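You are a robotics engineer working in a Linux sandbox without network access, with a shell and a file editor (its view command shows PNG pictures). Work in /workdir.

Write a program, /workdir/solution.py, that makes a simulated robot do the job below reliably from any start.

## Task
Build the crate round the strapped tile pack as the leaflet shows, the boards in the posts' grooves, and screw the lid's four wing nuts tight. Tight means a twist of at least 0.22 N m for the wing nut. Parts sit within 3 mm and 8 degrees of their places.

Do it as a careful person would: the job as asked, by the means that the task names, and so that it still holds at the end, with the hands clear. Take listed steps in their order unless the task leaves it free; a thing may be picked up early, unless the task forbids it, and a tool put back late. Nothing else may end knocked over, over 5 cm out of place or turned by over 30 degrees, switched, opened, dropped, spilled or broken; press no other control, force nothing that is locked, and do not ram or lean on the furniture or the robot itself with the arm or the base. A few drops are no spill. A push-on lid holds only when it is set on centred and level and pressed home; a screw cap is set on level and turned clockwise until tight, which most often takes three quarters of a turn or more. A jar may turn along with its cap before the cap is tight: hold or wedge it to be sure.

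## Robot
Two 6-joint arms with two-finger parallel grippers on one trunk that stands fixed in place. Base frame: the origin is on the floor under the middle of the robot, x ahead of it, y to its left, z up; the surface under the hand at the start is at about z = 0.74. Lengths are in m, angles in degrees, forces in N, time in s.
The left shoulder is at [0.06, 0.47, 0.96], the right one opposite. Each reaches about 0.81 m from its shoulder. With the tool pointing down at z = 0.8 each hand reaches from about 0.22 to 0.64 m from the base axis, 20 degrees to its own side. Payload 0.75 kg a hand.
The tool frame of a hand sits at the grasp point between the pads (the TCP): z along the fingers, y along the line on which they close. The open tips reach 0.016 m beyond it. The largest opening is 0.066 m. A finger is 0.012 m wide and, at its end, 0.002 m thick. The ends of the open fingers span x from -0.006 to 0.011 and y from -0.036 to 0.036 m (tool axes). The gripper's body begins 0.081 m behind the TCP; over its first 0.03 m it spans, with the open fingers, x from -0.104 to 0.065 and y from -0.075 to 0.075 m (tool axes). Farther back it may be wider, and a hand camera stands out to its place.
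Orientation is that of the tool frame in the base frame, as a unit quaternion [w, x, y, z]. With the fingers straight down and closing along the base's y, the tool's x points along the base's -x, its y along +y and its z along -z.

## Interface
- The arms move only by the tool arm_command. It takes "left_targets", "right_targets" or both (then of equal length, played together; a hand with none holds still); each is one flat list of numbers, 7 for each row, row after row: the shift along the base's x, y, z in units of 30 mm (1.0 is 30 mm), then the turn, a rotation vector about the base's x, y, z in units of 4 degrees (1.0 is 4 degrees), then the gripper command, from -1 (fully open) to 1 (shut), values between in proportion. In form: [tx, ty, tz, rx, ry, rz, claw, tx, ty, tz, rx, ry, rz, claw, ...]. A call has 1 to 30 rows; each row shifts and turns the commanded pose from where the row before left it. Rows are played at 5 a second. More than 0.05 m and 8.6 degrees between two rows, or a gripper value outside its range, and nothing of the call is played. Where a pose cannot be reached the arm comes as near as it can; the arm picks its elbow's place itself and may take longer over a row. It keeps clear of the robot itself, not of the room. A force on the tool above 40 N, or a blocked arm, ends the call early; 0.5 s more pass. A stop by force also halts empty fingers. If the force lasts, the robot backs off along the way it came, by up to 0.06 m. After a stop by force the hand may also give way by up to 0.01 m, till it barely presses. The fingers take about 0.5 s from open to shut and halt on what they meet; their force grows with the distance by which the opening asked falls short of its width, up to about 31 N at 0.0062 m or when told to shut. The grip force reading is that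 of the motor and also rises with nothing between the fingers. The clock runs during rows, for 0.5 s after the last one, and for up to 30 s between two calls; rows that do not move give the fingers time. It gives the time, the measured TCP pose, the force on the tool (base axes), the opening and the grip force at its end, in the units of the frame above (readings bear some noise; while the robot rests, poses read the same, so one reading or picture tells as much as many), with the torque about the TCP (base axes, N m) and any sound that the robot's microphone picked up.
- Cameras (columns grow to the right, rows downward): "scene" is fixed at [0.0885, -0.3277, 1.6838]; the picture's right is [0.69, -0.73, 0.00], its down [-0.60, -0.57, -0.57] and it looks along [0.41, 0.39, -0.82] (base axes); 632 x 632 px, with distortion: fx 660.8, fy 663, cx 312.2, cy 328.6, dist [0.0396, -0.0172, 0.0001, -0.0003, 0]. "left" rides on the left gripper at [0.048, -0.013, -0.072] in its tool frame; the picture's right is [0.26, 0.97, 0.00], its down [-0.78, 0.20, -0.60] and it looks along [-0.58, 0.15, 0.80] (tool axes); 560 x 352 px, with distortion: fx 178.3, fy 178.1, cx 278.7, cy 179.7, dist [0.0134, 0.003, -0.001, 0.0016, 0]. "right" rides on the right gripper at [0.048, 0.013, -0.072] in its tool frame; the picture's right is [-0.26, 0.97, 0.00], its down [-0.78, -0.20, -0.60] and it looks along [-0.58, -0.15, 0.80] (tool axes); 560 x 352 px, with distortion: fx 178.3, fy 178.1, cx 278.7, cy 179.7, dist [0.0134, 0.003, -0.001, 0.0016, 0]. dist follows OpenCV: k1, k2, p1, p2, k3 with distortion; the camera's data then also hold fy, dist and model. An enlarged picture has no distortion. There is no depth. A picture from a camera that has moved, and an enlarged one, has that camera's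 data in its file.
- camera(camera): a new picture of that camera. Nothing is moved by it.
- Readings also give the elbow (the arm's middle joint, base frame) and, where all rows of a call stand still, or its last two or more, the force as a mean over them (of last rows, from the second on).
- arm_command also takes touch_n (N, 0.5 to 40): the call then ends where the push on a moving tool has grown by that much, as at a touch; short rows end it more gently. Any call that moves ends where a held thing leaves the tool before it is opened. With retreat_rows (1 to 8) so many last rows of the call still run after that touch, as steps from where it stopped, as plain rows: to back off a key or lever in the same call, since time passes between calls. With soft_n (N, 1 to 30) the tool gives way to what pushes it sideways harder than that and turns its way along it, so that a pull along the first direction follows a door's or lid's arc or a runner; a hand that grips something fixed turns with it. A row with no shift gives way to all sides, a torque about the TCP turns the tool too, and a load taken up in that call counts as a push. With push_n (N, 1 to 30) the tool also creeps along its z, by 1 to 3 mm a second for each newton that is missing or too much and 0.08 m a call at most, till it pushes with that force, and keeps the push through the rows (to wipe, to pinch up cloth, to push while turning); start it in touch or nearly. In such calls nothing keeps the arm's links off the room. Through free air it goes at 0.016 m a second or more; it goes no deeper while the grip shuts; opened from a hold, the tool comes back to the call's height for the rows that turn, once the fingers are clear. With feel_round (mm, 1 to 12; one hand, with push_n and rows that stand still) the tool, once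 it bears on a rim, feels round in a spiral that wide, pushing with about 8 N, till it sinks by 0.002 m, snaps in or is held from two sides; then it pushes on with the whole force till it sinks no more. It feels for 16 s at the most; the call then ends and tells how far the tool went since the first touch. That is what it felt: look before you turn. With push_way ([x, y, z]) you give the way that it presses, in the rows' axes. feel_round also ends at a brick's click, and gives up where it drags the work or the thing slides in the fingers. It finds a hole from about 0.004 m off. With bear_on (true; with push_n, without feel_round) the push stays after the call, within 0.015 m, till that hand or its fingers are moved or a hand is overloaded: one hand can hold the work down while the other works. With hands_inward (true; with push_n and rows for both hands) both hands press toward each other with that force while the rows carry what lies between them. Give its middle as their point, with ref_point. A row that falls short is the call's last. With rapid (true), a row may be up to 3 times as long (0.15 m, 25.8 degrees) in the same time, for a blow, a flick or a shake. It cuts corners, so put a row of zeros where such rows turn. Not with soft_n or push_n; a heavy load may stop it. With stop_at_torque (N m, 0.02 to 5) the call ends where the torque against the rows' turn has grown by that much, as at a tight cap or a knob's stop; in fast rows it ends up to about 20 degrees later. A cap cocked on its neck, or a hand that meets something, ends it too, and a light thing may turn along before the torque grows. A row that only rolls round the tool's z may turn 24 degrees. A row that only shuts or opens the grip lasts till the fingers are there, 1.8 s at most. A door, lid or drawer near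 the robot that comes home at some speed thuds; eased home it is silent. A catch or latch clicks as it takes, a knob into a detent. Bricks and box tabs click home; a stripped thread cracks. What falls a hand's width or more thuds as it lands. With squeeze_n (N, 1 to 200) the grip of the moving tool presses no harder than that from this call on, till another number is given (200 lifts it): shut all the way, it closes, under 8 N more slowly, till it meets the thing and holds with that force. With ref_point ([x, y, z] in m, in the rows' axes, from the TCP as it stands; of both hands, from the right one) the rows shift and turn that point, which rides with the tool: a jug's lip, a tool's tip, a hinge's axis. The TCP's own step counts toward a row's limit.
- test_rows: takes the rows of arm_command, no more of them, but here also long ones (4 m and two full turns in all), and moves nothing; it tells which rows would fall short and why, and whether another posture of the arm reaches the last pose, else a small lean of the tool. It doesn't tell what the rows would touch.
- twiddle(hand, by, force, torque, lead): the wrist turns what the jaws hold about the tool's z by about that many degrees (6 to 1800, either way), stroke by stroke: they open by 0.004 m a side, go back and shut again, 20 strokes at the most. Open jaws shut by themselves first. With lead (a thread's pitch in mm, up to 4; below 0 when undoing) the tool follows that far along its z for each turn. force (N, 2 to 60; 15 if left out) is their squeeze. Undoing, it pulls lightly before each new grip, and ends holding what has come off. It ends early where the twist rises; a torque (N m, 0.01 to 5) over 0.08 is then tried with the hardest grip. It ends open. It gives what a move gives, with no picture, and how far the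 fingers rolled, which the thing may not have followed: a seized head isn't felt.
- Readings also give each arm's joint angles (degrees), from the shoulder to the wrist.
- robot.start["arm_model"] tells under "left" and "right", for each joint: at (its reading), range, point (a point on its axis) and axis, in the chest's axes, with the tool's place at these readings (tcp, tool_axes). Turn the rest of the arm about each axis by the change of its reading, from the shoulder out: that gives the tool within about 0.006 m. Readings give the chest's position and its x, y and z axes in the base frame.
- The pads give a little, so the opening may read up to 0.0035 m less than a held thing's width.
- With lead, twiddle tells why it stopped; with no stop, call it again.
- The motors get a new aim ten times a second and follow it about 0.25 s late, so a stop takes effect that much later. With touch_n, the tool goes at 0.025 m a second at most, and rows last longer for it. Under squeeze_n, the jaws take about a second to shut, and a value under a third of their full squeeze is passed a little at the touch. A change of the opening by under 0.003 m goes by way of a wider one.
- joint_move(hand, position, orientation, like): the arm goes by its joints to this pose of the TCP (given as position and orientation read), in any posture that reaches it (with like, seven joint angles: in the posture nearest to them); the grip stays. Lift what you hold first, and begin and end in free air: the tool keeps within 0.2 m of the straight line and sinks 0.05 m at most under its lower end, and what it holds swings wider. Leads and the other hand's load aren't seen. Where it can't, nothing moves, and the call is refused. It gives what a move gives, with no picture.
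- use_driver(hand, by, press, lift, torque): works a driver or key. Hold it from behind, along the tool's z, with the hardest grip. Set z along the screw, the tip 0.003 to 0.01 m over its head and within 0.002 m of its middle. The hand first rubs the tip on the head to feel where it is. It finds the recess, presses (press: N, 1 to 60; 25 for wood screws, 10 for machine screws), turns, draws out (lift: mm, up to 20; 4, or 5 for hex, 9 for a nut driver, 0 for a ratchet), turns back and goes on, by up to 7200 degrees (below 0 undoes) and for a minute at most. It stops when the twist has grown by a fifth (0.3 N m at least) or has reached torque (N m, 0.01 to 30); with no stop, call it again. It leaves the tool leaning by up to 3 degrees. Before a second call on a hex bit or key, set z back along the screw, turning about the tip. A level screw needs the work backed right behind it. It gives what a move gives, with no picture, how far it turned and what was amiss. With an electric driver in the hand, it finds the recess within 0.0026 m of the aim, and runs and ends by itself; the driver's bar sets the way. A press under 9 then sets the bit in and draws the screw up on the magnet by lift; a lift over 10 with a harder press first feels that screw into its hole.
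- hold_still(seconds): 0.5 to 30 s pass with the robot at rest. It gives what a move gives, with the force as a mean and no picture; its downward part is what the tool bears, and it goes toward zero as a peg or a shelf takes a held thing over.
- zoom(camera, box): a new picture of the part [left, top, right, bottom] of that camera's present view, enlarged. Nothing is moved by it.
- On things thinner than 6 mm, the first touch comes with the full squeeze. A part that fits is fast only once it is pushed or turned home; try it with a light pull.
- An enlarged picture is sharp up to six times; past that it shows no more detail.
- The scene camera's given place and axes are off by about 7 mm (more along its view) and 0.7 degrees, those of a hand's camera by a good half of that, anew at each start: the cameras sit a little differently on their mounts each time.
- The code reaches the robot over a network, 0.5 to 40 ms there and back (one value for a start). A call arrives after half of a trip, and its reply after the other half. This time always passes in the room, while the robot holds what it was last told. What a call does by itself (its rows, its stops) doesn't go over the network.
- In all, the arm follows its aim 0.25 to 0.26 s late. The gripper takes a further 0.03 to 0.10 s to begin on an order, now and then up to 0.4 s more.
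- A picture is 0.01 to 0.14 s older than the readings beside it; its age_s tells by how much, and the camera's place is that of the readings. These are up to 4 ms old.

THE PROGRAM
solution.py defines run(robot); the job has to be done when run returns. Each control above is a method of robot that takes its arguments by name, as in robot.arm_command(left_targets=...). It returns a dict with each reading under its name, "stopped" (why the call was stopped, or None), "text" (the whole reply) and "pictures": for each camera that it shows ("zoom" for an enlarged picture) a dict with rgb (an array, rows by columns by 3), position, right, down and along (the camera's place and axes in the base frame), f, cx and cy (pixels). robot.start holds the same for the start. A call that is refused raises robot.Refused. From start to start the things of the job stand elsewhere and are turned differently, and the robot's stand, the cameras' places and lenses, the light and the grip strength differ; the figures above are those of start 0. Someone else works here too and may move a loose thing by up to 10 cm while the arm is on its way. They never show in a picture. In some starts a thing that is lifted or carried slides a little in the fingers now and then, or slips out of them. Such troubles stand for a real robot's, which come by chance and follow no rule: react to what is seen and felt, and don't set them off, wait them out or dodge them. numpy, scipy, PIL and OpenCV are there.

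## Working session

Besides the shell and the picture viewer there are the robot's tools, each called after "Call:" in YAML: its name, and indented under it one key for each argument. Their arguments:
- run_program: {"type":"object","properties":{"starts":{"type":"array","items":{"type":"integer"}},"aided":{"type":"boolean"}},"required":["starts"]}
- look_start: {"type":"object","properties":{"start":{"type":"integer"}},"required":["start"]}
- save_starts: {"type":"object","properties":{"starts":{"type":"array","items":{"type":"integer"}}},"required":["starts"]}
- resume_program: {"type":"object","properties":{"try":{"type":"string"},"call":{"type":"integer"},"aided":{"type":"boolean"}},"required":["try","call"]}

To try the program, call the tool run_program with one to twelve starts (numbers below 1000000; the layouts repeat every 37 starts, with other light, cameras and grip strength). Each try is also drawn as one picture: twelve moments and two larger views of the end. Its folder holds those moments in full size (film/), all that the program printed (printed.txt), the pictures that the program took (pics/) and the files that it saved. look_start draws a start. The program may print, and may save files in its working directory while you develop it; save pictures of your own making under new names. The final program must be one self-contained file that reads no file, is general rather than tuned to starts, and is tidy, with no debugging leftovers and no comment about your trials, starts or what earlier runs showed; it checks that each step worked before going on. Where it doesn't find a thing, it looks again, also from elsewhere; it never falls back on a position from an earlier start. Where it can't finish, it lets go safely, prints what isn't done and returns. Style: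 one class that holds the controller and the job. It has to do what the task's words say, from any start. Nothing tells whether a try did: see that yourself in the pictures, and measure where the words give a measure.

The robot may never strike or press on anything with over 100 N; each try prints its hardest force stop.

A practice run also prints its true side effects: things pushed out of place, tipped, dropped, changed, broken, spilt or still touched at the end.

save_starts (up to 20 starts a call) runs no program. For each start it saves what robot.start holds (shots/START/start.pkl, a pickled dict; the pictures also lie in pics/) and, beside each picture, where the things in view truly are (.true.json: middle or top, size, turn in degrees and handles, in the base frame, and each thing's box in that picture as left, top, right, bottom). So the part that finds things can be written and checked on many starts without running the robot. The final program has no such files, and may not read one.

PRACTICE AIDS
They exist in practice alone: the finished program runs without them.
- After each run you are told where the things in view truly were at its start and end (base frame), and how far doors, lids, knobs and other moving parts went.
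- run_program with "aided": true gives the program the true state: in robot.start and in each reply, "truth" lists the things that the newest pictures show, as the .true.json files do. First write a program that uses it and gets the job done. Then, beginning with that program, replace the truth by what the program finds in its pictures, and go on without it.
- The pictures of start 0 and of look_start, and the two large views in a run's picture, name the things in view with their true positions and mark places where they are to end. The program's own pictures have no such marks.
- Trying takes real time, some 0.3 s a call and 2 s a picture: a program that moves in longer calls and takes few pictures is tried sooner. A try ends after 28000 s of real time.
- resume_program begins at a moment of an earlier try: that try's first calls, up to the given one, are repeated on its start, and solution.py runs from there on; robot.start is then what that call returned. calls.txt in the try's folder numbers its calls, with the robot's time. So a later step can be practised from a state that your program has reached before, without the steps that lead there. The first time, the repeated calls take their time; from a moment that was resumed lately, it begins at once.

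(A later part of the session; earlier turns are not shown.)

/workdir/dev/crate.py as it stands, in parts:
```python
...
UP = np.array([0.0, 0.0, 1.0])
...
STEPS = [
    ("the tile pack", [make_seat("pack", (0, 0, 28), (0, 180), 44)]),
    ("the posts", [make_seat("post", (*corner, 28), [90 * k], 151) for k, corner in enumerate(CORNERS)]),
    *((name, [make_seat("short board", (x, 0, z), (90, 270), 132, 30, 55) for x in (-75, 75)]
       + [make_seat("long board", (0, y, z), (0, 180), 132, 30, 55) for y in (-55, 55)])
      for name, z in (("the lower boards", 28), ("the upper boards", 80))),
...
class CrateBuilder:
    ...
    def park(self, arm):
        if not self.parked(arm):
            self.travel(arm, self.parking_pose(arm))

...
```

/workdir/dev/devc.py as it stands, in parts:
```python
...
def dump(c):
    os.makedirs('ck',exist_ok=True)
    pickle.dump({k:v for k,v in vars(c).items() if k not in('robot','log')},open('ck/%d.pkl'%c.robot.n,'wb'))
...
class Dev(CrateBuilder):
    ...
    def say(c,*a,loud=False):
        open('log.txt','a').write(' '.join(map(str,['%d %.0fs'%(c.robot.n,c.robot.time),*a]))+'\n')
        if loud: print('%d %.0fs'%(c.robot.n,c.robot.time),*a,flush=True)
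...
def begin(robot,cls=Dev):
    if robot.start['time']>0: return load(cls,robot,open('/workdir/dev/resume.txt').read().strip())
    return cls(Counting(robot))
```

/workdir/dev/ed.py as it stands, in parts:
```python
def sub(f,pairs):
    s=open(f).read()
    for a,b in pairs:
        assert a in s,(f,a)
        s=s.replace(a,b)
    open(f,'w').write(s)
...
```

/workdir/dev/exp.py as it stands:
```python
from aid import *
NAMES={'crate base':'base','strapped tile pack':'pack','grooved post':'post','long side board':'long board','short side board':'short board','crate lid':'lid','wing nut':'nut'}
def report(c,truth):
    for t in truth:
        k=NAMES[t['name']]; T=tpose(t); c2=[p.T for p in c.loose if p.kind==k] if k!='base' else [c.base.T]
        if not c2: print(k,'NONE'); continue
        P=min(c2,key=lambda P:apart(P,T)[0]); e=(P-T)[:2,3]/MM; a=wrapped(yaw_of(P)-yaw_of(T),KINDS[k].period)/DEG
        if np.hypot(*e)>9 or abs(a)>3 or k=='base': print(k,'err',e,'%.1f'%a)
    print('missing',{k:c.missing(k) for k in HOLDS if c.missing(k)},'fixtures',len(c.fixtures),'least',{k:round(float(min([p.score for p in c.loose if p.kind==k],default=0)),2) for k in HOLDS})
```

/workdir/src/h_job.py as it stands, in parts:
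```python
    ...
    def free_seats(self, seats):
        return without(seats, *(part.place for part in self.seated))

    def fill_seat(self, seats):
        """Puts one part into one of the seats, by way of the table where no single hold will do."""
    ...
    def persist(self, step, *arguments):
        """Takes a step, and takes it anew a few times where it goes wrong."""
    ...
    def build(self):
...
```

```bash
cd /workdir; cat src/h_job.py; cat dev/devc.py; cat dev/ed.py; cat solution.py
```

```text
    # ------------------------------------------------------------ the wing nuts

    def hold_over_rod(self, arm, put, gap, learn):
        """Opens or closes the jaws, and keeps the tool upright over the rod with its fingertips clear of the lid."""
        place = apply(self.base.T, put.S[:3, 3] + 0.025 * UP)
        q = joints_for(arm.stand, pose(place, turn_z(yaw_of(self.tool(arm))) @ turn_y(np.pi)))
        arm.trim[:5] += learn * np.clip(q - self.joints(arm), -DEG, DEG)[:5]
        arm.claw = claw_for(gap)
        self.send([(arm, [self.aim_for(arm, q, 0)])])

    def tighten(self, put):
        """Runs the nut down, with the half-open jaws as a spanner on its wings, until the twist is well over what is asked."""
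        arm, idle = put.arm, []
        for stroke in range(24):
            self.hold_over_rod(arm, put, 0.052, 0)
            self.roll(arm, STROKE[0] - arm.read[5], 22 * DEG if arm.aim_known else 8 * DEG)
            self.hold_over_rod(arm, put, 0.026, 0.5)
            stopped = self.roll(arm, STROKE[1] - arm.read[5], 16 * DEG if arm.aim_known else 8 * DEG, stop_at_torque=0.2)
            self.trace("stroke", arm, put, stopped)
            free = np.median(idle) if idle else 0.1
            if not stopped and arm.twist < free + 0.2:
                idle.append(arm.twist)
                continue
            self.hold_over_rod(arm, put, 0.026, 0)
            for _ in range(12):
                if arm.twist > free + TWIST:
                    return self.trace("tight", arm.twist, free)
                if arm.read[5] < 160 * DEG:
                    self.roll(arm, 4 * DEG, 2.1 * DEG)
                    self.trace("stroke", arm, put, None)
        raise RuntimeError("the nut does not get tight")

    def screw_on(self, put):
        """Starts the held nut, which is pressed on its rod, tightens it and checks that it is down on the lid."""
        arm, part = put.arm, put.arm.held
        self.roll(arm, STROKE[1] - arm.read[5], 12 * DEG)
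        arm.held = None
        self.count_seated(part, put)
        self.tighten(put)
        part.seat = pose(put.S[:3, 3], turn_z(yaw_of(inverse(self.base.T) @ self.tool(arm)) + 55 * DEG))
        self.roll(arm, -20 * DEG)
        self.hold_over_rod(arm, put, 0.052, 0)
        self.slide(arm, raised(self.tool(arm), 0.035), 0.008)
        fit, goal = self.measure(arm, part, Record(shape=part.shape, T=self.base.T @ part.seat, spread=spread_of(2, 2, 0.5, 12)), put)
        self.trace("seated", fit, goal)

    # ------------------------------------------------------------ sliding the base into reach

    def ways_to_station(self):
        """Paths along the table that end with all rods of the base in reach from straight above, the best first."""
        start = np.array([*self.base.T[:2, 3], yaw_of(self.base.T)])
        steps = np.stack(np.meshgrid(np.arange(-36, 7), np.arange(-26, 27), np.arange(-20, 21), indexing="ij"), axis=-1)
        places, first = (start + steps * [0.01, 0.01, 5 * DEG]).reshape(-1, 3), np.flatnonzero(~steps.any(-1))[0]
        small = [part for part in self.loose if part.kind in ("post", "nut")]
        room = room_map(without(self.things(self.base), *small), 0)
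        rim = np.array([point for point in footprint(BASE) if (np.abs(point) > BASE.high[:2] - MM).any()])
        rooms = np.concatenate([looked_up(room, spread_on_table(some, rim)).min(1) for some in np.array_split(places, 20)])
        overhang = self.front - spread_on_table(places, BASE.corners)[..., 0].min(1)
        allowed = (rooms > min(0.006, rooms[first] - MM)) & (overhang < max(0.022, overhang[first] + MM))
        tolls = np.where(allowed, 0.03 + 1e-5 / (rooms + MM) ** 2, np.inf)
        costs, before = cheapest_paths(tolls.reshape(steps.shape[:3]), first)
        shoulders = np.array([arm.stand[:2, 3] for arm in self.arms])
        rods = np.linalg.norm(spread_on_table(places, BASE.rods)[:, :, None] - shoulders, axis=3).min(2).max(1)
        middle = np.linalg.norm(places[:, None, :2] - shoulders, axis=2).max(1)
        costs += np.maximum(rods - 0.5, 0) ** 2 * 500 + np.maximum(middle - 0.56, 0) * 15 + 0.04 / (rooms + 0.01)
        costs += np.maximum(overhang, 0) * 20 + np.where(rods < 0.564, 0, np.inf)
        costs[first] -= 1.5
        ways = []
        for last in np.argsort(costs)[:300]:
            cells = [last]
            while before[cells[0]] >= 0:
                cells.insert(0, before[cells[0]])
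            swept = spread_on_table(places[cells[1:]], rim)
            hits = [part for part in small if np.linalg.norm(swept - part.T[:2, 3], axis=2).min(initial=1) < 0.036]
            ways.append(Record(cost=costs[last] + 0.5 * len(hits), path=[on_table(*place) for place in places[cells]], hits=hits))
        return easiest_first(ways)

    def pinches_for(self, path):
        """For each arm a hold on a rod of the base, and the joint angles with which it follows the path; or None.

        Where the tools cannot turn as far as the base does, the rods turn between the fingers.
        """
        heights, own_heights = height_map(self.things(), ROOMY), height_map([self.base], ROOMY)
        holds = [way for arm in self.arms for way in easiest_first(
            Record(arm=arm, hold=hold, cost=self.take_effort(arm, hold, path[0], heights)) for hold in ROD_HOLDS)]
        for lag in (0, 0.5, 1):
            ways = {arm.hand: [] for arm in self.arms}
            for way in holds:
                rod, stand = pose([*way.hold.corner, 0]), way.arm.stand
                poses = [T @ rod @ pose(R=turn_z(lag * yaw_of(inverse(T) @ path[0]))) @ inverse(rod) @ way.hold.G for T in path]
                way.joints = [joints_for(stand, T) for T in poses]
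                if (all(map(within_reach, way.joints)) and self.reach(way.arm, raised(poses[-1], 0.04)) is not None
                        and all(rise_to_clear(own_heights, apply(path[0] @ inverse(T), arm_points(stand, q, way.hold.opening))) < 0
                                for T, q in zip(path[::-3], way.joints[::-3]))):
                    way.balls = [arm_balls(stand, q) for q in way.joints[:1] + way.joints[::-3]]
                    ways[way.arm.hand].append(way)
            for left, right in sorted(itertools.product(*ways.values()), key=lambda pair: pair[0].cost + pair[1].cost):
                if left.hold.corner != right.hold.corner and all(room_between(a, b) > 0.02 for a, b in zip(left.balls, right.balls)):
                    return left, right
        return None

    def slide_base(self, path, pinches):
        """Takes the base by two of its rods and slides it along the path."""
        for k, way in enumerate(pinches):
            self.hover(way.arm, self.base, way.hold, other_yields=k == 0)
        for way in pinches:
            self.grasp(way.arm, self.base, way.hold)
        self.follow(*((way.arm, way.joints[1:]) for way in pinches), learn=0)
        self.base.T = path[-1]
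        for way in pinches:
            self.set_gap(way.arm, way.hold.opening)
        for way in pinches:
            self.slide(way.arm, raised(self.tool(way.arm), 0.04), 0.008)
        self.refit(pinches[0].arm, self.base)

    def bring_base(self):
        """Slides the base to where the hands can work on all of it, and stands small parts out of its way first."""
        for way in self.ways_to_station()[::10]:
            pinches = len(way.path) > 1 and self.pinches_for(way.path)
            if pinches is not None:
                break
        else:
            raise RuntimeError("there is no way to bring the base into reach")
        self.trace("station", way, pinches)
        crate = Record(shape=CRATE, T=way.path[-1])
        taken = [crate, *(Record(shape=BASE, T=T) for T in way.path)]
        heights = height_map([*self.things(self.base), crate], ROOMY)
        nuts = [part for part in without(self.loose, *way.hits) if part.kind == "nut" and not self.ways_to_take(part, heights)]
        parts = way.hits + nuts
        while parts:
            parts = without(parts, self.relay(parts, taken=taken))
        if pinches:
            self.slide_base(way.path, pinches)

    # ------------------------------------------------------------ the job

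    def free_seats(self, seats):
        return without(seats, *(part.place for part in self.seated))

    def fill_seat(self, seats):
        """Puts one part into one of the seats, by way of the table where no single hold will do."""
        seats = [seat for seat in seats if seat.kind == seats[0].kind]
        parts = [part for part in self.loose if part.kind == seats[0].kind]
        puts = self.ways_to_seat(seats)
        if not puts or not parts:
            raise RuntimeError("no %s can be brought to its place" % seats[0].kind)
        plan = self.direct_plan(parts, puts) or self.direct_plan([self.relay(parts, puts)], puts)
        if not plan:
            raise RuntimeError("the %s is out of reach" % seats[0].kind)
        self.trace("plan", plan)
        self.pick(plan.put.arm, plan.part, plan.put.hold)
        goal = self.enter(plan.put)
        if plan.part.kind == "nut":
            self.screw_on(plan.put)
        else:
            self.let_down(plan.put, goal)

    def prepare(self):
        self.scan_for_base()
        self.learn_arms()

    def recover(self):
        """After a step that went wrong: empties the hands and finds out anew where things are."""
        for arm in self.arms:
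            if arm.held:
                self.rise(arm)
                plan = self.relay_plan(arm.held, [Record(arm=arm, hold=arm.hold, cost=0)])
                self.set_down(arm, plan.T)
        self.search()

    def persist(self, step, *arguments):
        """Takes a step, and takes it anew a few times where it goes wrong."""
        for attempt in range(4):
            try:
                if attempt and self.sightings:
                    self.recover()
                return step(*arguments)
            except (RuntimeError, self.robot.Refused) as error:
                self.trace("trouble", error)
                trouble = error
        raise RuntimeError(trouble)

    def build(self):
        self.persist(self.prepare)
        self.persist(self.survey)
        self.persist(self.find_front)
        self.persist(self.bring_base)
        for name, seats in STEPS:
            while self.free_seats(seats):
                self.persist(lambda: self.fill_seat(self.free_seats(seats)))
        for arm in self.arms:
            self.park(arm)
from exp import *
import os,sys
class Counting:
    def __init__(s,robot,n=0): s._r=robot; s.n=n; s.start=robot.start; s.Refused=robot.Refused; s.time=robot.start['time']; s.last=robot.start
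    def __getattr__(s,k):
        f=getattr(s._r,k)
        def g(*a,**kw):
            s.n+=1; r=f(*a,**kw); s.time=r.get('time',s.time); s.last=r; return r
        return g
def dump(c):
    os.makedirs('ck',exist_ok=True)
    pickle.dump({k:v for k,v in vars(c).items() if k not in('robot','log')},open('ck/%d.pkl'%c.robot.n,'wb'))
def load(cls,robot,path):
    c=cls.__new__(cls); vars(c).update(pickle.load(open(path,'rb'))); c.robot=Counting(robot,int(os.path.basename(path)[:-4]))
    c.base.shape=BASE
    for p in c.seated: p.place=min((s for _,ss in STEPS for s in ss if s.kind==p.kind),key=lambda s:np.linalg.norm((s.poses[0]-p.seat)[:3,3]))
    for p in c.loose+c.seated: p.shape=KINDS[p.kind].shape
    return c
def f1(x): return np.array2string(np.asarray(x,float),precision=1,suppress_small=True,separator=' ').replace('\n','')
def pc(A,B):
    x=pose_change(inverse(A)@B); return f1(x[:3]/MM)+f1(x[3:]/DEG)
class Dev(CrateBuilder):
    pics=True; keep=False
    def say(c,*a,loud=False):
        open('log.txt','a').write(' '.join(map(str,['%d %.0fs'%(c.robot.n,c.robot.time),*a]))+'\n')
        if loud: print('%d %.0fs'%(c.robot.n,c.robot.time),*a,flush=True)
    def shot(c,tag,ims,n=2):
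        if c.pics:
            os.makedirs('dbg',exist_ok=True); save('dbg/%04d_%s.jpg'%(c.robot.n,tag),ims,n)
    def trace(c,tag,*a):
        if tag=='calibrated': c.say(a[0].hand,a[1],'err max %.1f'%a[2].max())
        elif tag=='survey': pickle.dump([slim(v) for v in a[0] if v],open('survey%d.pkl'%c.robot.n,'wb'))
        elif tag=='over': c.say('  over',f1(a[0]/MM),f1(a[1]/DEG))
        elif tag=='refit':
            v,part,fit,others=a; c.say('refit',part.kind,pc(part.T,fit.T),'%.2f/%.2f/%d'%(fit.score,fit.weakest,fit.count)); c.shot(tag,[draw(v,fit.shape,fit.T,others=others)],1)
        elif tag=='grip':
            v,arm,fit=a; c.say('grip',arm.hand,pc(c.load(arm).T,fit.T),'%.2f/%.2f/%d'%(fit.score,fit.weakest,fit.count)); c.shot(tag,[draw(v,fit.shape,fit.T)],1)
        elif tag=='measure':
            fits,things,others,views,arm=a
            if c.keep: os.makedirs('ms',exist_ok=True); pickle.dump(dict(things=things,others=others,views=[slim(v) for v in views],tool=c.tool(arm),hold=arm.hold),open('ms/%d.pkl'%c.robot.n,'wb'))
            c.say('measure',' | '.join(pc(t.T,f.T)+' %.2f/%d'%(f.score,f.count) for f,t in zip(fits,things)),'cam',pc(c.camera(c.arms[0]) if apart(c.camera(c.arms[0]),fits[0].views[-1].camera)[0]<0.05 else c.camera(c.arms[1]),fits[0].views[-1].camera))
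            ims=[]
            if c.pics:
                for v in fits[0].views:
                    im=v.rgb.copy()
                    for k,f in enumerate(fits): draw(v,f.shape,f.T,im,[(0,255,255),(0,255,0),(255,0,255),(255,0,255)][min(k,3)],others=[*others,*fits[:k],*fits[k+1:]])
                    ims.append(im)
            c.shot(tag,ims)
        elif tag=='seated': c.say('seated',pc(a[1],a[0].T),'%.2f'%a[0].score)
        elif tag in('align','grasp','shut','down'): c.say(tag,f1(np.asarray(a[0])/MM))
        elif tag=='sight': pass
        elif tag=='stock':
            name,guess,close,fit,others=a; c.say('stock',name,f1([*fit.T[:2,3]/MM,yaw_of(fit.T)/DEG]),'wide %.2f/%.2f close %.2f/%.2f n %.2f'%(guess.score,guess.weakest,fit.score,fit.weakest,fit.count/len(fit.shape.points)))
            os.makedirs('st',exist_ok=True); pickle.dump(dict(name=name,guess=Record(T=guess.T,score=guess.score),close=slim(close),T=fit.T,score=fit.score,weakest=fit.weakest,n=fit.count/len(fit.shape.points),others=others),open('st/%d.pkl'%c.robot.n,'wb'))
        elif tag=='plan':
            p=a[0]; dump(c); c.say('PLAN',p.part.kind,p.put.arm.hand,'tilt',p.put.hold.tilt,f1(p.put.S[:3,3]/MM),'from',f1(p.part.T[:2,3]/MM),'short %.0f cost %.1f'%(p.put.short/MM,p.cost))
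        elif tag=='relay':
            p=a[0]; dump(c); c.say('RELAY',p.part.kind,p.take.arm.hand,'tilt',p.take.hold.tilt,f1(p.part.T[:2,3]/MM),f1(p.T[:2,3]/MM),'cost %.1f'%p.cost)
        elif tag=='station':
            w,pins=a; dump(c); c.say('STATION',*[f1([*T[:2,3]/MM,yaw_of(T)/DEG]) for T in (w.path[0],w.path[-1])],'cost %.1f'%w.cost,[p.kind for p in w.hits],[(p.hold.corner,'%.1f'%p.cost) for p in pins or []],'front %.3f'%c.front)
        elif tag=='stroke':
            arm,put,st=a; c.say('stroke',f1((c.tool(arm)[:3,3]-apply(c.base.T,put.S[:3,3]))/MM),'q5 %.0f twist %.2f gap %.1f'%(arm.read[5]/DEG,arm.twist,arm.gap/MM),st or '')
        elif tag=='trouble':
            import traceback; c.say('TROUBLE',a[0],[f.name for f in traceback.extract_tb(a[0].__traceback__)][1:],loud=True)
        else: c.say(tag,*a)
def begin(robot,cls=Dev):
    if robot.start['time']>0: return load(cls,robot,open('/workdir/dev/resume.txt').read().strip())
    return cls(Counting(robot))
def sub(f,pairs):
    s=open(f).read()
    for a,b in pairs:
        assert a in s,(f,a)
        s=s.replace(a,b)
    open(f,'w').write(s)
def cut(f,a,b,new):
    s=open(f).read(); i=s.index(a); j=len(s) if b is None else s.index(b,i)
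    open(f,'w').write(s[:i]+new+s[j:])
import sys; sys.path.insert(0,'/workdir/dev')
from devc import *
def run(robot):
    c=begin(robot); t=time.process_time()
    try:
        c.persist(c.prepare); c.survey()
    except RuntimeError as e: print(e)
    finally:
        dump(c); c.say({k:c.missing(k) for k in HOLDS if c.missing(k)},len(c.fixtures),'cpu %.0f'%(time.process_time()-t),loud=True)
```

```bash
cd /workdir; cat dev/exp.py; cat src/build.sh; cat dev/m.py; cat dev/t_st.py; cat dev/lay.py; ls runs | tail -20; ls runs/031_start14
```

```text
from aid import *
NAMES={'crate base':'base','strapped tile pack':'pack','grooved post':'post','long side board':'long board','short side board':'short board','crate lid':'lid','wing nut':'nut'}
def report(c,truth):
    for t in truth:
        k=NAMES[t['name']]; T=tpose(t); c2=[p.T for p in c.loose if p.kind==k] if k!='base' else [c.base.T]
        if not c2: print(k,'NONE'); continue
        P=min(c2,key=lambda P:apart(P,T)[0]); e=(P-T)[:2,3]/MM; a=wrapped(yaw_of(P)-yaw_of(T),KINDS[k].period)/DEG
        if np.hypot(*e)>9 or abs(a)>3 or k=='base': print(k,'err',e,'%.1f'%a)
    print('missing',{k:c.missing(k) for k in HOLDS if c.missing(k)},'fixtures',len(c.fixtures),'least',{k:round(float(min([p.score for p in c.loose if p.kind==k],default=0)),2) for k in HOLDS})
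cd /workdir/src; cat [a-z]_*.py > ../dev/crate.py
import sys,numpy as np
from PIL import Image
from aid import save
n=int(sys.argv[1]); ims=[np.array(Image.open(f).convert('RGB')) for f in sys.argv[2:]]
save('/workdir/dev/a.png',ims,n)
import sys,glob; from devc import *
from lay import layout
import lay
class Fake:
    Refused=ValueError
    def __init__(s): s.start=pickle.load(open('/workdir/shots/0/start.pkl','rb'))
def make(s):
    c=Dev(Counting(Fake()))
    for t in layout(s):
        k=NAMES.get(t['name'])
        if k=='base': c.base.T=levelled(tpose(t))
        elif k:
            c.loose.append(Record(kind=k,shape=KINDS[k].shape,T=levelled(tpose(t),KINDS[k].foot)))
            if KINDS[k].foot: c.fixtures.append(Record(shape=RACK,T=levelled(tpose(t))))
    c.front=min(apply(t.T,t.shape.corners)[:,0].min() for t in [c.base,*c.loose])-0.025
    if s==36: c.front=0.33
    return c
def mapim(c,paths=(),S=380):
    im=np.full((300,500,3),255,np.uint8); P=lambda p:(int(280-p[1]*S),int(330-p[0]*S))
    for h in SHOULDER: cv2.circle(im,P(SHOULDER[h]),int(0.562*S),(180,180,255),1)
    def box(t,col,w=1): cv2.polylines(im,[np.array([P(p) for p in apply(t.T,t.shape.corners)[[0,2,6,4]]])],True,col,w)
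    for t in c.things(): box(t,(0,0,0))
    for T in paths: box(Record(shape=BASE,T=T),(255,150,0))
    if len(paths): box(Record(shape=BASE,T=paths[-1]),(255,0,0),2)
    cv2.line(im,P((c.front,1)),P((c.front,-1)),(0,200,0)); cv2.rectangle(im,(0,0),(499,299),(0,0,0))
    return im
if __name__=='__main__':
    ims=[]
    for s in map(int,sys.argv[1:]):
        c=make(s); t=time.time(); ways=c.ways_to_station(); t1=time.time()-t
        for k,way in enumerate(ways[::10]):
            pins=len(way.path)>1 and c.pinches_for(way.path)
            if pins is not None: break
        if not ways: print(s,'NONE'); ims.append(mapim(c)); continue
        print(s,len(ways),k,'%.1fs %.1fs'%(t1,time.time()-t-t1),*[f1([*T[:2,3]/MM,yaw_of(T)/DEG]) for T in (way.path[0],way.path[-1])],'cost %.1f'%way.cost,len(way.hits),pins and ['%.1f'%p.cost for p in pins])
        ims.append(label(mapim(c,way.path[::4]+way.path[-1:]),str(s)))
    save('a.png',ims,4)
import json,glob,numpy as np,cv2,pickle
from kin import *
def layout(s):
    th=[]
    for f in sorted(glob.glob(f'/workdir/shots/{s}/pics/*.true.json')):
        for t in json.load(open(f))['things']:
            if not any(u['name']==t['name'] and np.hypot(*(np.array(u['centre'])-t['centre'])[:2])<0.004 for u in th): th.append(t)
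    return th
if __name__=='__main__':
    from vis import save
    ims=[]
    S=380
    for s in range(37):
        im=np.full((300,500,3),255,np.uint8)
        P=lambda p:(int(260-p[1]*S+20),int(330-p[0]*S))
        for h in SH:
            cv2.circle(im,P(SH[h]),int(0.575*S),(180,180,255),1); cv2.circle(im,P(SH[h]),int(0.53*S),(220,220,255),1)
        for t in layout(s):
            c=np.array(t['centre']); R=rz(D(t['yaw'])); a,b=t['size'][:2]
            pts=np.array([P(c+R@[i*a/2,j*b/2,0]) for i,j in[(1,1),(1,-1),(-1,-1),(-1,1)]])
            col={'crate base':(200,120,0),'strapped tile pack':(0,150,0),'grooved post':(150,0,0),'crate lid':(200,0,200)}.get(t['name'],(0,0,0))
            cv2.polylines(im,[pts],True,col,1)
            if t['name']=='crate base':
                for i in(-1,1):
                    for j in(-1,1): cv2.circle(im,P(c+R@[i*.075,j*.055,0]),2,col,-1)
        cv2.putText(im,str(s),(5,20),0,0.7,(0,0,0),2); cv2.rectangle(im,(0,0),(499,299),(0,0,0))
        ims.append(im)
    save('lay0.png',ims[:20],4); save('lay1.png',ims[20:],4)
017_start10
018_start10
019_start10
020_start10
021_start10
022_start10
023_start10
024_start10
025_start10
026_start10
027_start10
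028_start10
029_start10
030_start10
031_start0
031_start14
031_start2
031_start26
031_start32
031_start5
calls.txt
ck
film
film.png
log.txt
pics
printed.txt
solution.py
survey111.pkl
survey128.pkl
survey145.pkl
survey162.pkl
survey179.pkl
survey192.pkl
survey209.pkl
survey226.pkl
survey243.pkl
survey260.pkl
survey277.pkl
survey290.pkl
survey307.pkl
survey324.pkl
survey341.pkl
survey358.pkl
survey375.pkl
survey388.pkl
survey405.pkl
survey422.pkl
survey439.pkl
survey64.pkl
survey81.pkl
survey94.pkl
```

```bash
cd /workdir/dev; python3 - <<'E'
from ed import *
sub('../src/h_job.py',[("costs += np.maximum(overhang, 0) * 20 + np.where(rods < 0.564, 0, np.inf)","costs += np.maximum(overhang, 0) * 20 + np.abs(places[:, 2] - start[2]) * 0.5 + np.where(rods < 0.564, 0, np.inf)")])
E
sh ../src/build.sh; python3 t_st.py 0 2 5 8 10 13 14 26 28 32 36 3
cat > ../solution.py <<'E'
import sys; sys.path.insert(0,'/workdir/dev')
from devc import *
def run(robot):
    c=begin(robot); t=time.process_time()
    try:
        c.build() if robot.start['time']==0 else c.go_on()
    except RuntimeError as e: print('GAVE UP',e)
    finally:
        dump(c); c.say('seated',len(c.seated),'cpu %.0f'%(time.process_time()-t),loud=True)
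E
cat >> devc.py <<'E'
def go_on(c):
    if not c.seated:
        if c.front is None: c.persist(c.survey); c.persist(c.find_front)
        c.persist(c.bring_base)
    for name,seats in STEPS:
        while c.free_seats(seats): c.persist(lambda: c.fill_seat(c.free_seats(seats)))
    for arm in c.arms: c.park(arm)
Dev.go_on=go_on
E
```

```text
0 300 0 0.3s 0.3s [495.  88. -89.] [315. 138. -89.] cost 4.2 1 ['0.0', '0.5']
2 300 0 0.3s 0.3s [513.  61. 171.] [ 313.   31. -104.] cost 4.2 2 ['0.0', '0.9']
5 300 0 0.2s 0.2s [542. -78.  87.] [362.   2.  87.] cost 2.9 2 ['0.5', '0.0']
8 300 0 0.2s 0.3s [400.  48. 176.] [ 320.  128. -179.] cost 2.9 0 ['0.3', '0.0']
10 300 0 0.2s 0.0s [288. -18.  84.] [288. -18.  84.] cost 0.1 0 False
13 300 0 0.2s 0.3s [329.  63.  -2.] [309.  13.  -7.] cost 2.4 0 ['0.0', '0.0']
14 300 0 0.2s 0.3s [556. 111.  94.] [316. 121.  94.] cost 3.2 0 ['0.0', '0.9']
26 300 0 0.2s 0.3s [507. -40.  26.] [307. -30.  91.] cost 3.9 2 ['0.6', '0.0']
28 300 0 0.2s 0.2s [501. -26.  18.] [331.  14.  83.] cost 2.6 1 ['0.6', '0.0']
32 300 0 0.3s 0.2s [546. -18.  92.] [346.  12.  87.] cost 3.1 2 ['0.5', '0.3']
36 146 0 0.2s 0.2s [526. -48. 178.] [396.  -8.  93.] cost 5.5 1 ['0.5', '0.6']
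3 300 0 0.2s 0.2s [564.  71. -57.] [344.  11. -92.] cost 3.6 2 ['0.3', '0.8']
```

Call:
run_program:
  starts: [14,26]

```text
start 14: the program ran to its end; ended at 523 s after 460 calls; force stops 0; side effects: none; picture: runs/032_start14/film.png
truly, at the start (base frame, m): crate base middle [0.556, 0.111, 0.815], turned 94.0 degrees; strapped tile pack middle [0.558, 0.531, 0.79], turned -30.0 degrees; grooved post middle [0.374, 0.357, 0.792], turned -50.0 degrees; grooved post middle [0.429, 0.507, 0.792], turned 178.0 degrees; grooved post middle [0.313, 0.263, 0.792], turned 11.0 degrees; grooved post middle [0.419, 0.68, 0.792], turned 14.0 degrees; long side board middle [0.481, 0.362, 0.774], turned -121.0 degrees; long side board middle [0.515, 0.341, 0.774], turned -121.0 degrees; long side board middle [0.549, 0.321, 0.774], turned -121.0 degrees; long side board middle [0.584, 0.3, 0.774], turned -121.0 degrees; short side board middle [0.297, -0.166, 0.774], turned -23.0 degrees; short side board middle [0.313, -0.13, 0.774], turned -23.0 degrees; short side board middle [0.329, -0.093, 0.774], turned -23.0 degrees; short side board middle [0.344, -0.056, 0.774], turned -23.0 degrees; crate lid middle [0.509, -0.136, 0.756], turned -1.0 degrees; wing nut middle [0.704, -0.268, 0.75], turned -20.0 degrees
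truly, at the end (base frame, m): crate base middle [0.556, 0.111, 0.815], turned 94.0 degrees; strapped tile pack middle [0.558, 0.531, 0.79], turned -30.0 degrees; grooved post middle [0.374, 0.357, 0.792], turned -50.0 degrees; grooved post middle [0.429, 0.507, 0.792], turned 178.0 degrees; grooved post middle [0.313, 0.263, 0.792], turned 11.0 degrees; grooved post middle [0.419, 0.68, 0.792], turned 14.0 degrees; long side board middle [0.481, 0.362, 0.774], turned -121.0 degrees; long side board middle [0.515, 0.341, 0.774], turned -121.0 degrees; long side board middle [0.549, 0.321, 0.774], turned -121.0 degrees; long side board middle [0.584, 0.3, 0.774], turned -121.0 degrees; short side board middle [0.297, -0.166, 0.774], turned -23.0 degrees; short side board middle [0.313, -0.13, 0.774], turned -23.0 degrees; short side board middle [0.329, -0.093, 0.774], turned -23.0 degrees; short side board middle [0.344, -0.056, 0.774], turned -23.0 degrees; crate lid middle [0.509, -0.136, 0.756], turned -1.0 degrees; wing nut middle [0.704, -0.268, 0.75], turned -20.0 degrees
214 235s TROUBLE not all parts are to be seen: long board ['survey']
335 374s TROUBLE not all parts are to be seen: long board ['recover', 'search', 'survey']
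454 514s TROUBLE not all parts are to be seen: long board ['recover', 'search', 'survey']
460 524s TROUBLE there is no way to bring the nut into reach ['bring_base', 'relay']
460 524s TROUBLE there is no way to bring the nut into reach ['bring_base', 'relay']
460 524s TROUBLE there is no way to bring the nut into reach ['bring_base', 'relay']
460 524s TROUBLE there is no way to bring the nut into reach ['bring_base', 'relay']
GAVE UP there is no way to bring the nut into reach
460 524s seated 0 cpu 66

start 26: the program ran to its end; ended at 231 s after 178 calls; force stops 0; side effects: none; picture: runs/032_start26/film.png
truly, at the start (base frame, m): crate base middle [0.507, -0.04, 0.815], turned 26.0 degrees; strapped tile pack middle [0.588, 0.297, 0.79], turned -21.0 degrees; grooved post middle [0.285, 0.246, 0.792], turned -133.0 degrees; grooved post middle [0.268, -0.008, 0.792], turned 109.0 degrees; grooved post middle [0.34, 0.031, 0.792], turned -127.0 degrees; grooved post middle [0.345, 0.319, 0.792], turned 154.0 degrees; long side board middle [0.407, 0.161, 0.774], turned -91.0 degrees; long side board middle [0.447, 0.16, 0.774], turned -91.0 degrees; long side board middle [0.487, 0.16, 0.774], turned -91.0 degrees; long side board middle [0.527, 0.159, 0.774], turned -91.0 degrees; short side board middle [0.367, -0.316, 0.774], turned 34.0 degrees; short side board middle [0.344, -0.283, 0.774], turned 34.0 degrees; short side board middle [0.322, -0.25, 0.774], turned 34.0 degrees; short side board middle [0.3, -0.216, 0.774], turned 34.0 degrees; crate lid middle [0.522, -0.268, 0.756], turned -88.0 degrees; wing nut middle [0.446, -0.469, 0.75], turned 113.0 degrees
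truly, at the end (base frame, m): crate base middle [0.507, -0.04, 0.815], turned 26.0 degrees; strapped tile pack middle [0.588, 0.297, 0.79], turned -21.0 degrees; grooved post middle [0.285, 0.246, 0.792], turned -133.0 degrees; grooved post middle [0.268, -0.008, 0.792], turned 109.0 degrees; grooved post middle [0.34, 0.031, 0.792], turned -127.0 degrees; grooved post middle [0.345, 0.319, 0.792], turned 154.0 degrees; long side board middle [0.407, 0.161, 0.774], turned -91.0 degrees; long side board middle [0.447, 0.16, 0.774], turned -91.0 degrees; long side board middle [0.487, 0.16, 0.774], turned -91.0 degrees; long side board middle [0.527, 0.159, 0.774], turned -91.0 degrees; short side board middle [0.367, -0.316, 0.774], turned 34.0 degrees; short side board middle [0.344, -0.283, 0.774], turned 34.0 degrees; short side board middle [0.322, -0.25, 0.774], turned 34.0 degrees; short side board middle [0.3, -0.216, 0.774], turned 34.0 degrees; crate lid middle [0.522, -0.268, 0.756], turned -88.0 degrees; wing nut middle [0.446, -0.469, 0.75], turned 113.0 degrees
157 173s TROUBLE the post is not where it was ['bring_base', 'relay', 'pick', 'grasp', 'refit', 'lose']
164 192s TROUBLE the post is not where it was ['bring_base', 'relay', 'pick', 'grasp', 'refit', 'lose']
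171 211s TROUBLE the post is not where it was ['bring_base', 'relay', 'pick', 'grasp', 'refit', 'lose']
178 231s TROUBLE the post is not where it was ['bring_base', 'relay', 'pick', 'grasp', 'refit', 'lose']
GAVE UP the post is not where it was
178 231s seated 0 cpu 35
```

```bash
cd /workdir/runs; cat 032_start26/log.txt; echo; cut -c1-150 032_start14/log.txt | head -80; ls 032_start26/dbg
```

```text
23 35s left 10 err max 1.4
45 71s right 10 err max 2.0
49 74s stock pack [591.  299.4 -20.7] wide 0.66/0.61 close 0.65/0.60 n 0.66
50 74s stock post [438.8 202.5 -91. ] wide 0.57/0.01 close 0.43/0.00 n 0.36
51 74s stock post [468.8 202.1 179.1] wide 0.38/0.02 close 0.30/0.00 n 0.32
52 74s stock long board [530.9 161.1 -90.9] wide 0.54/0.35 close 0.43/0.41 n 0.63
53 74s stock long board [449.4 162.1 -90.8] wide 0.50/0.42 close 0.47/0.24 n 0.64
54 74s stock long board [490.9 161.6 -90.9] wide 0.49/0.35 close 0.53/0.32 n 0.63
55 74s stock short board [531.6 181.  -90.6] wide 0.46/0.01 close 0.39/0.01 n 0.63
58 78s stock post [288.8 247.  138.1] wide 0.71/0.63 close 0.74/0.68 n 0.36
59 78s stock post [349.2 320.6 153.7] wide 0.63/0.58 close 0.64/0.57 n 0.57
60 78s stock long board [412.  163.  -90.8] wide 0.46/0.00 close 0.39/0.00 n 0.50
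61 78s stock short board [412.2 183.  -90.8] wide 0.41/0.01 close 0.37/0.01 n 0.59
62 78s stock nut [260.1 236.1 -42.4] wide 0.39/0.00 close 0.43/0.03 n 0.28
63 78s stock nut [331.8 351.1  56.1] wide 0.29/0.18 close 0.13/0.02 n 0.38
66 82s stock post [271.8  -7.4 109.1] wide 0.77/0.74 close 0.77/0.74 n 0.56
67 82s stock post [ 343.9   32.5 -126.6] wide 0.80/0.74 close 0.86/0.80 n 0.32
68 82s stock short board [409.4 143.  -90.7] wide 0.39/0.00 close 0.34/0.00 n 0.42
69 82s stock short board [394.9 142.3 -91.1] wide 0.32/0.11 close 0.17/0.11 n 0.63
70 82s stock nut [378.4   4.6  54. ] wide 0.34/0.00 close 0.10/0.00 n 0.28
73 85s stock long board [530.1 160.8 -90.9] wide 0.57/0.43 close 0.45/0.43 n 0.59
74 85s stock nut [621.2  -0.7 -33.8] wide 0.58/0.01 close 0.55/0.01 n 0.32
75 85s stock nut [ 502.3 -239.4   63.9] wide 0.28/0.05 close 0.25/0.00 n 0.28
76 85s stock nut [ 464.7 -157.7   13.1] wide 0.22/0.11 close 0.17/0.03 n 0.38
79 88s stock nut [661.4 299.6 -22.4] wide 0.42/0.00 close 0.33/0.00 n 0.18
82 91s stock nut [658.2 241.2  37.7] wide 0.77/0.01 close 0.47/0.00 n 0.23
85 94s stock nut [653.3 267.  -83.6] wide 0.33/0.00 close 0.21/0.00 n 0.21
88 96s stock short board [362.3 658.5   0. ] wide 0.32/0.00 close 0.26/0.00 n 0.63
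89 96s stock nut [216.6 496.   -0.1] wide 0.30/0.08 close 0.16/0.04 n 0.95
90 96s stock nut [356.1 271.7 -26. ] wide 0.32/0.00 close 0.03/0.00 n 0.10
93 100s stock long board [493.4 662.3 -89.2] wide 0.33/0.10 close 0.30/0.05 n 0.71
94 100s stock short board [528.9 646.3 -89.4] wide 0.32/0.11 close 0.26/0.05 n 0.71
98 106s stock lid [ 527.1 -265.8  -87.9] wide 0.87/0.83 close 0.86/0.81 n 0.58
99 106s stock nut [ 690.4 -361.1  -70.9] wide 0.34/0.21 close 0.38/0.26 n 0.94
102 108s stock long board [ 389.3 -304.6   33.9] wide 0.37/0.00 close 0.37/0.00 n 0.59
103 108s stock short board [ 328.5 -248.6   34. ] wide 0.61/0.39 close 0.55/0.37 n 0.47
104 108s stock short board [ 351.  -282.5   34. ] wide 0.58/0.39 close 0.49/0.37 n 0.46
105 108s stock short board [ 373.5 -315.4   33.9] wide 0.54/0.43 close 0.51/0.34 n 0.58
106 108s stock short board [ 306.3 -215.7   34. ] wide 0.52/0.23 close 0.40/0.23 n 0.46
107 108s stock nut [ 301.7 -385.7  -15.8] wide 0.47/0.31 close 0.45/0.31 n 0.78
110 112s stock nut [266.6  31.   20.6] wide 0.32/0.02 close 0.27/0.00 n 0.16
111 112s stock nut [215.8 143.7  -0.1] wide 0.22/0.01 close 0.13/0.00 n 0.95
112 112s stock nut [ 572.4 -139.1   -6.4] wide 0.22/0.04 close 0.16/0.00 n 0.45
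115 114s stock short board [409.4 142.6  89.1] wide 0.47/0.02 close 0.39/0.00 n 0.63
122 123s stock nut [ 452.1 -468.1  -67. ] wide 0.54/0.49 close 0.59/0.47 n 0.84
125 125s stock nut [ 320.5 -506.3   -3.9] wide 0.45/0.36 close 0.54/0.46 n 0.95
133 136s stock long board [410.9 162.9 -90.8] wide 0.55/0.37 close 0.42/0.35 n 0.63
134 136s stock short board [410.3 143.  -90.3] wide 0.53/0.06 close 0.34/0.03 n 0.63
137 138s stock long board [410.4 163.2 -91. ] wide 0.51/0.42 close 0.48/0.45 n 0.53
152 163s stock short board [ 304.9 -216.1   34. ] wide 0.54/0.48 close 0.46/0.44 n 0.52
155 170s front 0.236
155 170s STATION [511.7 -38.1  25.8] [301.7 -28.1  90.8] cost 4.0 ['post', 'post'] [((0.075, 0.055), '0.7'), ((-0.075, -0.055), '0.0')] front 0.236
155 170s RELAY post left tilt 0 [271.8  -7.4] [461. 450.] cost 1.3
157 173s refit post [ 0.8 -0.1  0.7][-0.   0.1 90.1] 0.76/0.56/323
157 173s TROUBLE the post is not where it was ['bring_base', 'relay', 'pick', 'grasp', 'refit', 'lose']
161 182s stock post [271.3  -7.4 108.5] wide 0.73/0.69 close 0.78/0.76 n 0.55
161 182s STATION [511.7 -38.1  25.8] [301.7 -28.1  90.8] cost 4.0 ['post', 'post'] [((0.075, 0.055), '0.7'), ((-0.075, -0.055), '0.0')] front 0.236
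161 182s RELAY post left tilt 0 [271.3  -7.4] [461. 450.] cost 1.3
164 192s refit post [ 0.6 -0.5  0.2][ 0.  -0.  90.3] 0.74/0.57/269
164 192s TROUBLE the post is not where it was ['bring_base', 'relay', 'pick', 'grasp', 'refit', 'lose']
168 201s stock post [271.1  -7.5 108.4] wide 0.72/0.69 close 0.76/0.73 n 0.55
168 201s STATION [511.7 -38.1  25.8] [301.7 -28.1  90.8] cost 4.0 ['post', 'post'] [((0.075, 0.055), '0.7'), ((-0.075, -0.055), '0.0')] front 0.236
168 201s RELAY post left tilt 0 [271.1  -7.5] [461. 450.] cost 1.3
171 211s refit post [ 0.6 -0.9  0.6][-0.   0.1 90.9] 0.67/0.53/321
171 211s TROUBLE the post is not where it was ['bring_base', 'relay', 'pick', 'grasp', 'refit', 'lose']
175 221s stock post [271.   -9.8 108.3] wide 0.72/0.69 close 0.75/0.72 n 0.56
175 221s STATION [511.7 -38.1  25.8] [301.7 -28.1  90.8] cost 4.0 ['post', 'post'] [((0.075, 0.055), '0.7'), ((-0.075, -0.055), '0.0')] front 0.236
175 221s RELAY post left tilt 0 [271.   -9.8] [461. 450.] cost 1.3
178 231s refit post [ 3.4 -1.4  0.2][ 0.  -0.2 90.4] 0.77/0.58/323
178 231s TROUBLE the post is not where it was ['bring_base', 'relay', 'pick', 'grasp', 'refit', 'lose']
178 231s seated 0 cpu 35

25 39s left 10 err max 2.0
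46 76s right 10 err max 3.3
50 79s stock long board [525.6 345.1  59.6] wide 0.55/0.47 close 0.50/0.32 n 0.49
51 79s stock long board [489.3 366.2  59.8] wide 0.54/0.27 close 0.54/0.00 n 0.50
52 79s stock long board [594.5 304.8  59.6] wide 0.51/0.39 close 0.36/0.26 n 0.60
53 79s stock long board [560.1 324.8  59.7] wide 0.50/0.32 close 0.44/0.22 n 0.60
54 79s stock short board [479.2 349.   59.8] wide 0.57/0.00 close 0.56/0.00 n 0.47
55 79s stock short board [550.1 307.4  59.6] wide 0.43/0.00 close 0.40/0.01 n 0.59
56 79s stock nut [662.  161.5 -32.8] wide 0.43/0.01 close 0.14/0.01 n 0.14
57 79s stock nut [482.3 380.8  59.5] wide 0.21/0.02 close 0.14/0.01 n 0.96
60 83s stock post [384.9 361.  -50. ] wide 0.76/0.68 close 0.72/0.62 n 0.50
61 83s stock post [324.8 265.5  11.5] wide 0.81/0.72 close 0.81/0.74 n 0.22
62 83s stock long board [491.6 365.5  59.7] wide 0.46/0.32 close 0.42/0.31 n 0.63
63 83s stock short board [481.7 348.3  59.7] wide 0.41/0.05 close 0.34/0.05 n 0.63
64 83s stock nut [314.3 289.   11.5] wide 0.25/0.03 close 0.18/0.02 n 0.92
65 83s stock nut [405.5 405.4 -52.2] wide 0.35/0.04 close 0.00/0.00 n 0.10
68 87s stock long board [467.3  93.4 -85.8] wide 0.35/0.03 close 0.29/0.01 n 0.59
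69 87s stock short board [356.9 -53.5 -22.7] wide 0.50/0.36 close 0.42/0.36 n 0.63
70 87s stock nut [243.9  16.1 -97.7] wide 0.23/0.01 close 0.15/0.01 n 0.96
71 87s stock nut [ 278.5 -125.1   72.4] wide 0.27/0.00 close 0.25/0.00 n 0.20
74 90s stock long board [377.9 -61.1 -22.9] wide 0.34/0.00 close 0.32/0.00 n 0.54
75 90s stock short board [356.8 -52.2 -23.2] wide 0.60/0.00 close 0.52/0.00 n 0.48
76 90s stock lid [ 521.3 -133.3   -0.2] wide 0.73/0.52 close 0.71/0.59 n 0.72
79 94s stock long board [594.9 304.9  59.7] wide 0.49/0.00 close 0.40/0.00 n 0.40
80 94s stock short board [604.9 322.2  59.7] wide 0.42/0.00 close 0.32/0.00 n 0.53
83 97s stock pack [567.4 534.9 -29.7] wide 0.75/0.58 close 0.75/0.57 n 0.35
86 100s stock post [438.2 511.1 178.1] wide 0.76/0.70 close 0.78/0.73 n 0.36
87 100s stock long board [559.9 325.5  59.5] wide 0.56/0.32 close 0.47/0.25 n 0.63
88 100s stock long board [491.  365.7  59.6] wide 0.45/0.21 close 0.44/0.24 n 0.60
89 100s stock short board [501.7 383.   59.7] wide 0.38/0.05 close 0.36/0.02 n 0.59
90 100s stock short board [599.1 315.3  59.5] wide 0.36/0.01 close 0.29/0.00 n 0.55
91 100s stock nut [557.2 580.3 -17.3] wide 0.49/0.12 close 0.35/0.07 n 0.22
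92 100s stock nut [412.6 519.2 -91.2] wide 0.43/0.24 close 0.27/0.00 n 0.16
95 104s stock post [324.1 265.5 -78.4] wide 0.76/0.71 close 0.78/0.60 n 0.39
98 107s stock post [427.3 685.   13.9] wide 0.88/0.83 close 0.86/0.77 n 0.36
102 113s stock nut [ 489.8 -312.9  -73.1] wide 0.50/0.42 close 0.53/0.43 n 0.84
105 116s stock short board [ 325.4 -129.5  -22.8] wide 0.53/0.29 close 0.46/0.32 n 0.59
106 116s stock short board [341.  -92.8 -22.7] wide 0.54/0.30 close 0.44/0.24 n 0.55
107 116s stock short board [ 309.9 -166.1  -22.8] wide 0.55/0.29 close 0.50/0.40 n 0.49
108 116s stock nut [ 310.3 -261.4   33.6] wide 0.57/0.50 close 0.60/0.55 n 0.92
109 116s stock nut [ 386.4 -275.4   19.4] wide 0.53/0.42 close 0.58/0.50 n 0.86
112 119s stock long board [374.8 -61.5 -22.8] wide 0.34/0.11 close 0.30/0.00 n 0.60
113 119s stock short board [356.4 -53.8 -22.8] wide 0.48/0.39 close 0.45/0.38 n 0.59
114 119s stock short board [340.9 -90.6 -22.9] wide 0.44/0.31 close 0.49/0.32 n 0.46
119 125s stock nut [ 718.8 -265.1  -18.3] wide 0.39/0.19 close 0.34/0.23 n 0.93
128 134s stock short board [ 649.6 -495.7    0.7] wide 0.37/0.00 close 0.46/0.00 n 0.64
132 139s stock long board [594.1 305.4  59.6] wide 0.55/0.42 close 0.48/0.41 n 0.60
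133 139s stock long board [490.  364.3  59.8] wide 0.51/0.36 close 0.41/0.00 n 0.49
134 139s stock long board [548.8 238.3   4.2] wide 0.38/0.00 close 0.34/0.00 n 0.57
135 139s stock short board [501.4 382.4  59.6] wide 0.50/0.05 close 0.45/0.04 n 0.46
136 139s stock short board [528.8 236.8   4.2] wide 0.38/0.00 close 0.29/0.00 n 0.52
143 147s stock long board [500.2 -12.5  -0.2] wide 0.37/0.00 close 0.34/0.00 n 0.56
144 147s stock short board [479.3 -12.5  -0.4] wide 0.46/0.03 close 0.36/0.02 n 0.58
159 173s stock short board [355.6 -55.6 -22.8] wide 0.50/0.35 close 0.45/0.38 n 0.58
160 173s stock short board [ 394.  -121.2  -90.2] wide 0.36/0.00 close 0.22/0.00 n 0.56
180 198s stock long board [338.5 -45.9 -23.3] wide 0.40/0.00 close 0.34/0.00 n 0.63
181 198s stock short board [357.3 -53.4 -23. ] wide 0.61/0.32 close 0.47/0.29 n 0.64
184 201s stock long board [471.   75.1 -85.6] wide 0.34/0.00 close 0.21/0.00 n 0.45
191 208s stock long board [489.1 367.6  59.8] wide 0.57/0.33 close 0.55/0.02 n 0.50
211 230s stock long board [ 537.7 -251.7   -0.3] wide 0.45/0.00 close 0.43/0.00 n 0.59
214 235s TROUBLE not all parts are to be seen: long board ['survey']
217 238s stock long board [488.7 366.7  59.7] wide 0.53/0.40 close 0.54/0.01 n 0.50
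220 240s stock long board [490.7 365.6  59.7] wide 0.46/0.31 close 0.44/0.33 n 0.63
223 242s stock long board [466.8  93.1 -85.8] wide 0.36/0.03 close 0.32/0.01 n 0.59
232 250s stock long board [491.2 365.7  59.7] wide 0.44/0.21 close 0.43/0.25 n 0.60
259 283s stock long board [491.5 364.7  59.5] wide 0.50/0.35 close 0.40/0.32 n 0.49
260 283s stock long board [548.9 238.5   4.1] wide 0.40/0.00 close 0.34/0.00 n 0.57
267 289s stock long board [500.2 -11.2  -0.2] wide 0.36/0.00 close 0.35/0.00 n 0.55
288 322s stock long board [ 764.4 -544.5  -30.7] wide 0.32/0.00 close 0.19/0.00 n 0.54
304 340s stock long board [470.9  77.5 -85.7] wide 0.33/0.00 close 0.20/0.00 n 0.44
311 347s stock long board [490.3 367.2  59.8] wide 0.56/0.27 close 0.56/0.01 n 0.50
325 363s stock long board [564.1  -4.6   4.2] wide 0.34/0.00 close 0.28/0.00 n 0.59
332 370s stock long board [ 537.5 -252.2   -0.4] wide 0.45/0.00 close 0.42/0.00 n 0.59
335 374s TROUBLE not all parts are to be seen: long board ['recover', 'search', 'survey']
338 376s stock long board [489.  366.3  59.8] wide 0.52/0.39 close 0.56/0.02 n 0.50
341 378s stock long board [491.8 365.1  59.7] wide 0.47/0.31 close 0.43/0.31 n 0.63
352 389s stock long board [491.  365.6  59.7] wide 0.43/0.18 close 0.43/0.27 n 0.60
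376 416s stock long board [ 670.2 -500.7    0.7] wide 0.33/0.00 close 0.18/0.00 n 0.64
380 421s stock long board [490.9 364.8  59.7] wide 0.48/0.35 close 0.40/0.33 n 0.49
381 421s stock long board [555.4 239.6   4.2] wide 0.38/0.00 close 0.32/0.00 n 0.56
0157_refit.jpg
0164_refit.jpg
0171_refit.jpg
0178_refit.jpg
```

```bash
cd /workdir/dev; python3 m.py 2 ../runs/032_start26/dbg/*; cat aid.py | head -60
```

```text
import pickle,time,numpy as np,cv2
from crate import *
from PIL import Image
np.set_printoptions(precision=2,suppress=True,linewidth=200)
def tpose(t): return pose([*t['centre'][:2],t['foot_top_z'][0]],turn_z(t['yaw']*DEG))
def draw(view,shape,T,img=None,col=(0,255,0),others=(),scale=1):
    im=cv2.resize(view.rgb,None,fx=scale,fy=scale,interpolation=cv2.INTER_CUBIC) if img is None else img
    for u in seen_edges(view,shape,T,others).uv: cv2.circle(im,tuple(np.round((u+.5)*scale-.5).astype(int).tolist()),0 if scale<2 else 1,col,-1)
    return im
def save(name,ims,n):
    h=max(i.shape[0] for i in ims); w=max(i.shape[1] for i in ims)
    o=np.zeros((h*((len(ims)+n-1)//n),w*n,3),np.uint8)
    for k,i in enumerate(ims): o[h*(k//n):h*(k//n)+i.shape[0],w*(k%n):w*(k%n)+i.shape[1]]=i
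    Image.fromarray(o).save(name)
def label(im,t):
    cv2.putText(im,t,(4,16),0,0.5,(0,0,0),3); cv2.putText(im,t,(4,16),0,0.5,(255,255,0),1); return im
def slim(v): return Record(**{k:x for k,x in vars(v).items() if k not in('lab','gx','gy')})
def fat(s):
    v=make_view(dict(rgb=s.rgb,f=s.focal,cx=s.middle[0],cy=s.middle[1]),s.camera); vars(v).update(vars(s)); return v
def rect(view,T,u0,u1,v0,v1,s=4,grid=10,ax=(0,1),at=0):
    """plane of frame T spanned by axes ax, third coordinate = at (mm)"""
    U,V=np.meshgrid(np.arange(u0,u1,1/s),np.arange(v1,v0,-1/s)); P=np.full(U.shape+(3,),float(at)); P[...,ax[0]]=U; P[...,ax[1]]=V
    uv=pixels(view,apply(inverse(view.camera)@T,P*MM)).astype(np.float32)
    im=cv2.remap(view.rgb,uv,None,cv2.INTER_CUBIC)
    if grid:
        for u in range(int(np.ceil(u0/grid))*grid,int(u1),grid):
            for v in range(int(np.ceil(v0/grid))*grid,int(v1),grid):
                cv2.circle(im,(int((u-u0)*s),int((v1-v)*s)),2 if u==0 or v==0 else 1,(0,255,0) if u%50 and v%50 else (0,255,255),-1)
            if u%(2*grid)==0: cv2.putText(im,str(u),(int((u-u0)*s)-8,12),0,0.35,(255,255,0))
        for v in range(int(np.ceil(v0/grid))*grid,int(v1),grid):
            if v%(2*grid)==0: cv2.putText(im,str(v),(0,int((v1-v)*s)+4),0,0.35,(255,255,0))
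    return im
SHAPES={k:v.shape for k,v in KINDS.items()}; SHAPES['rack']=RACK
```

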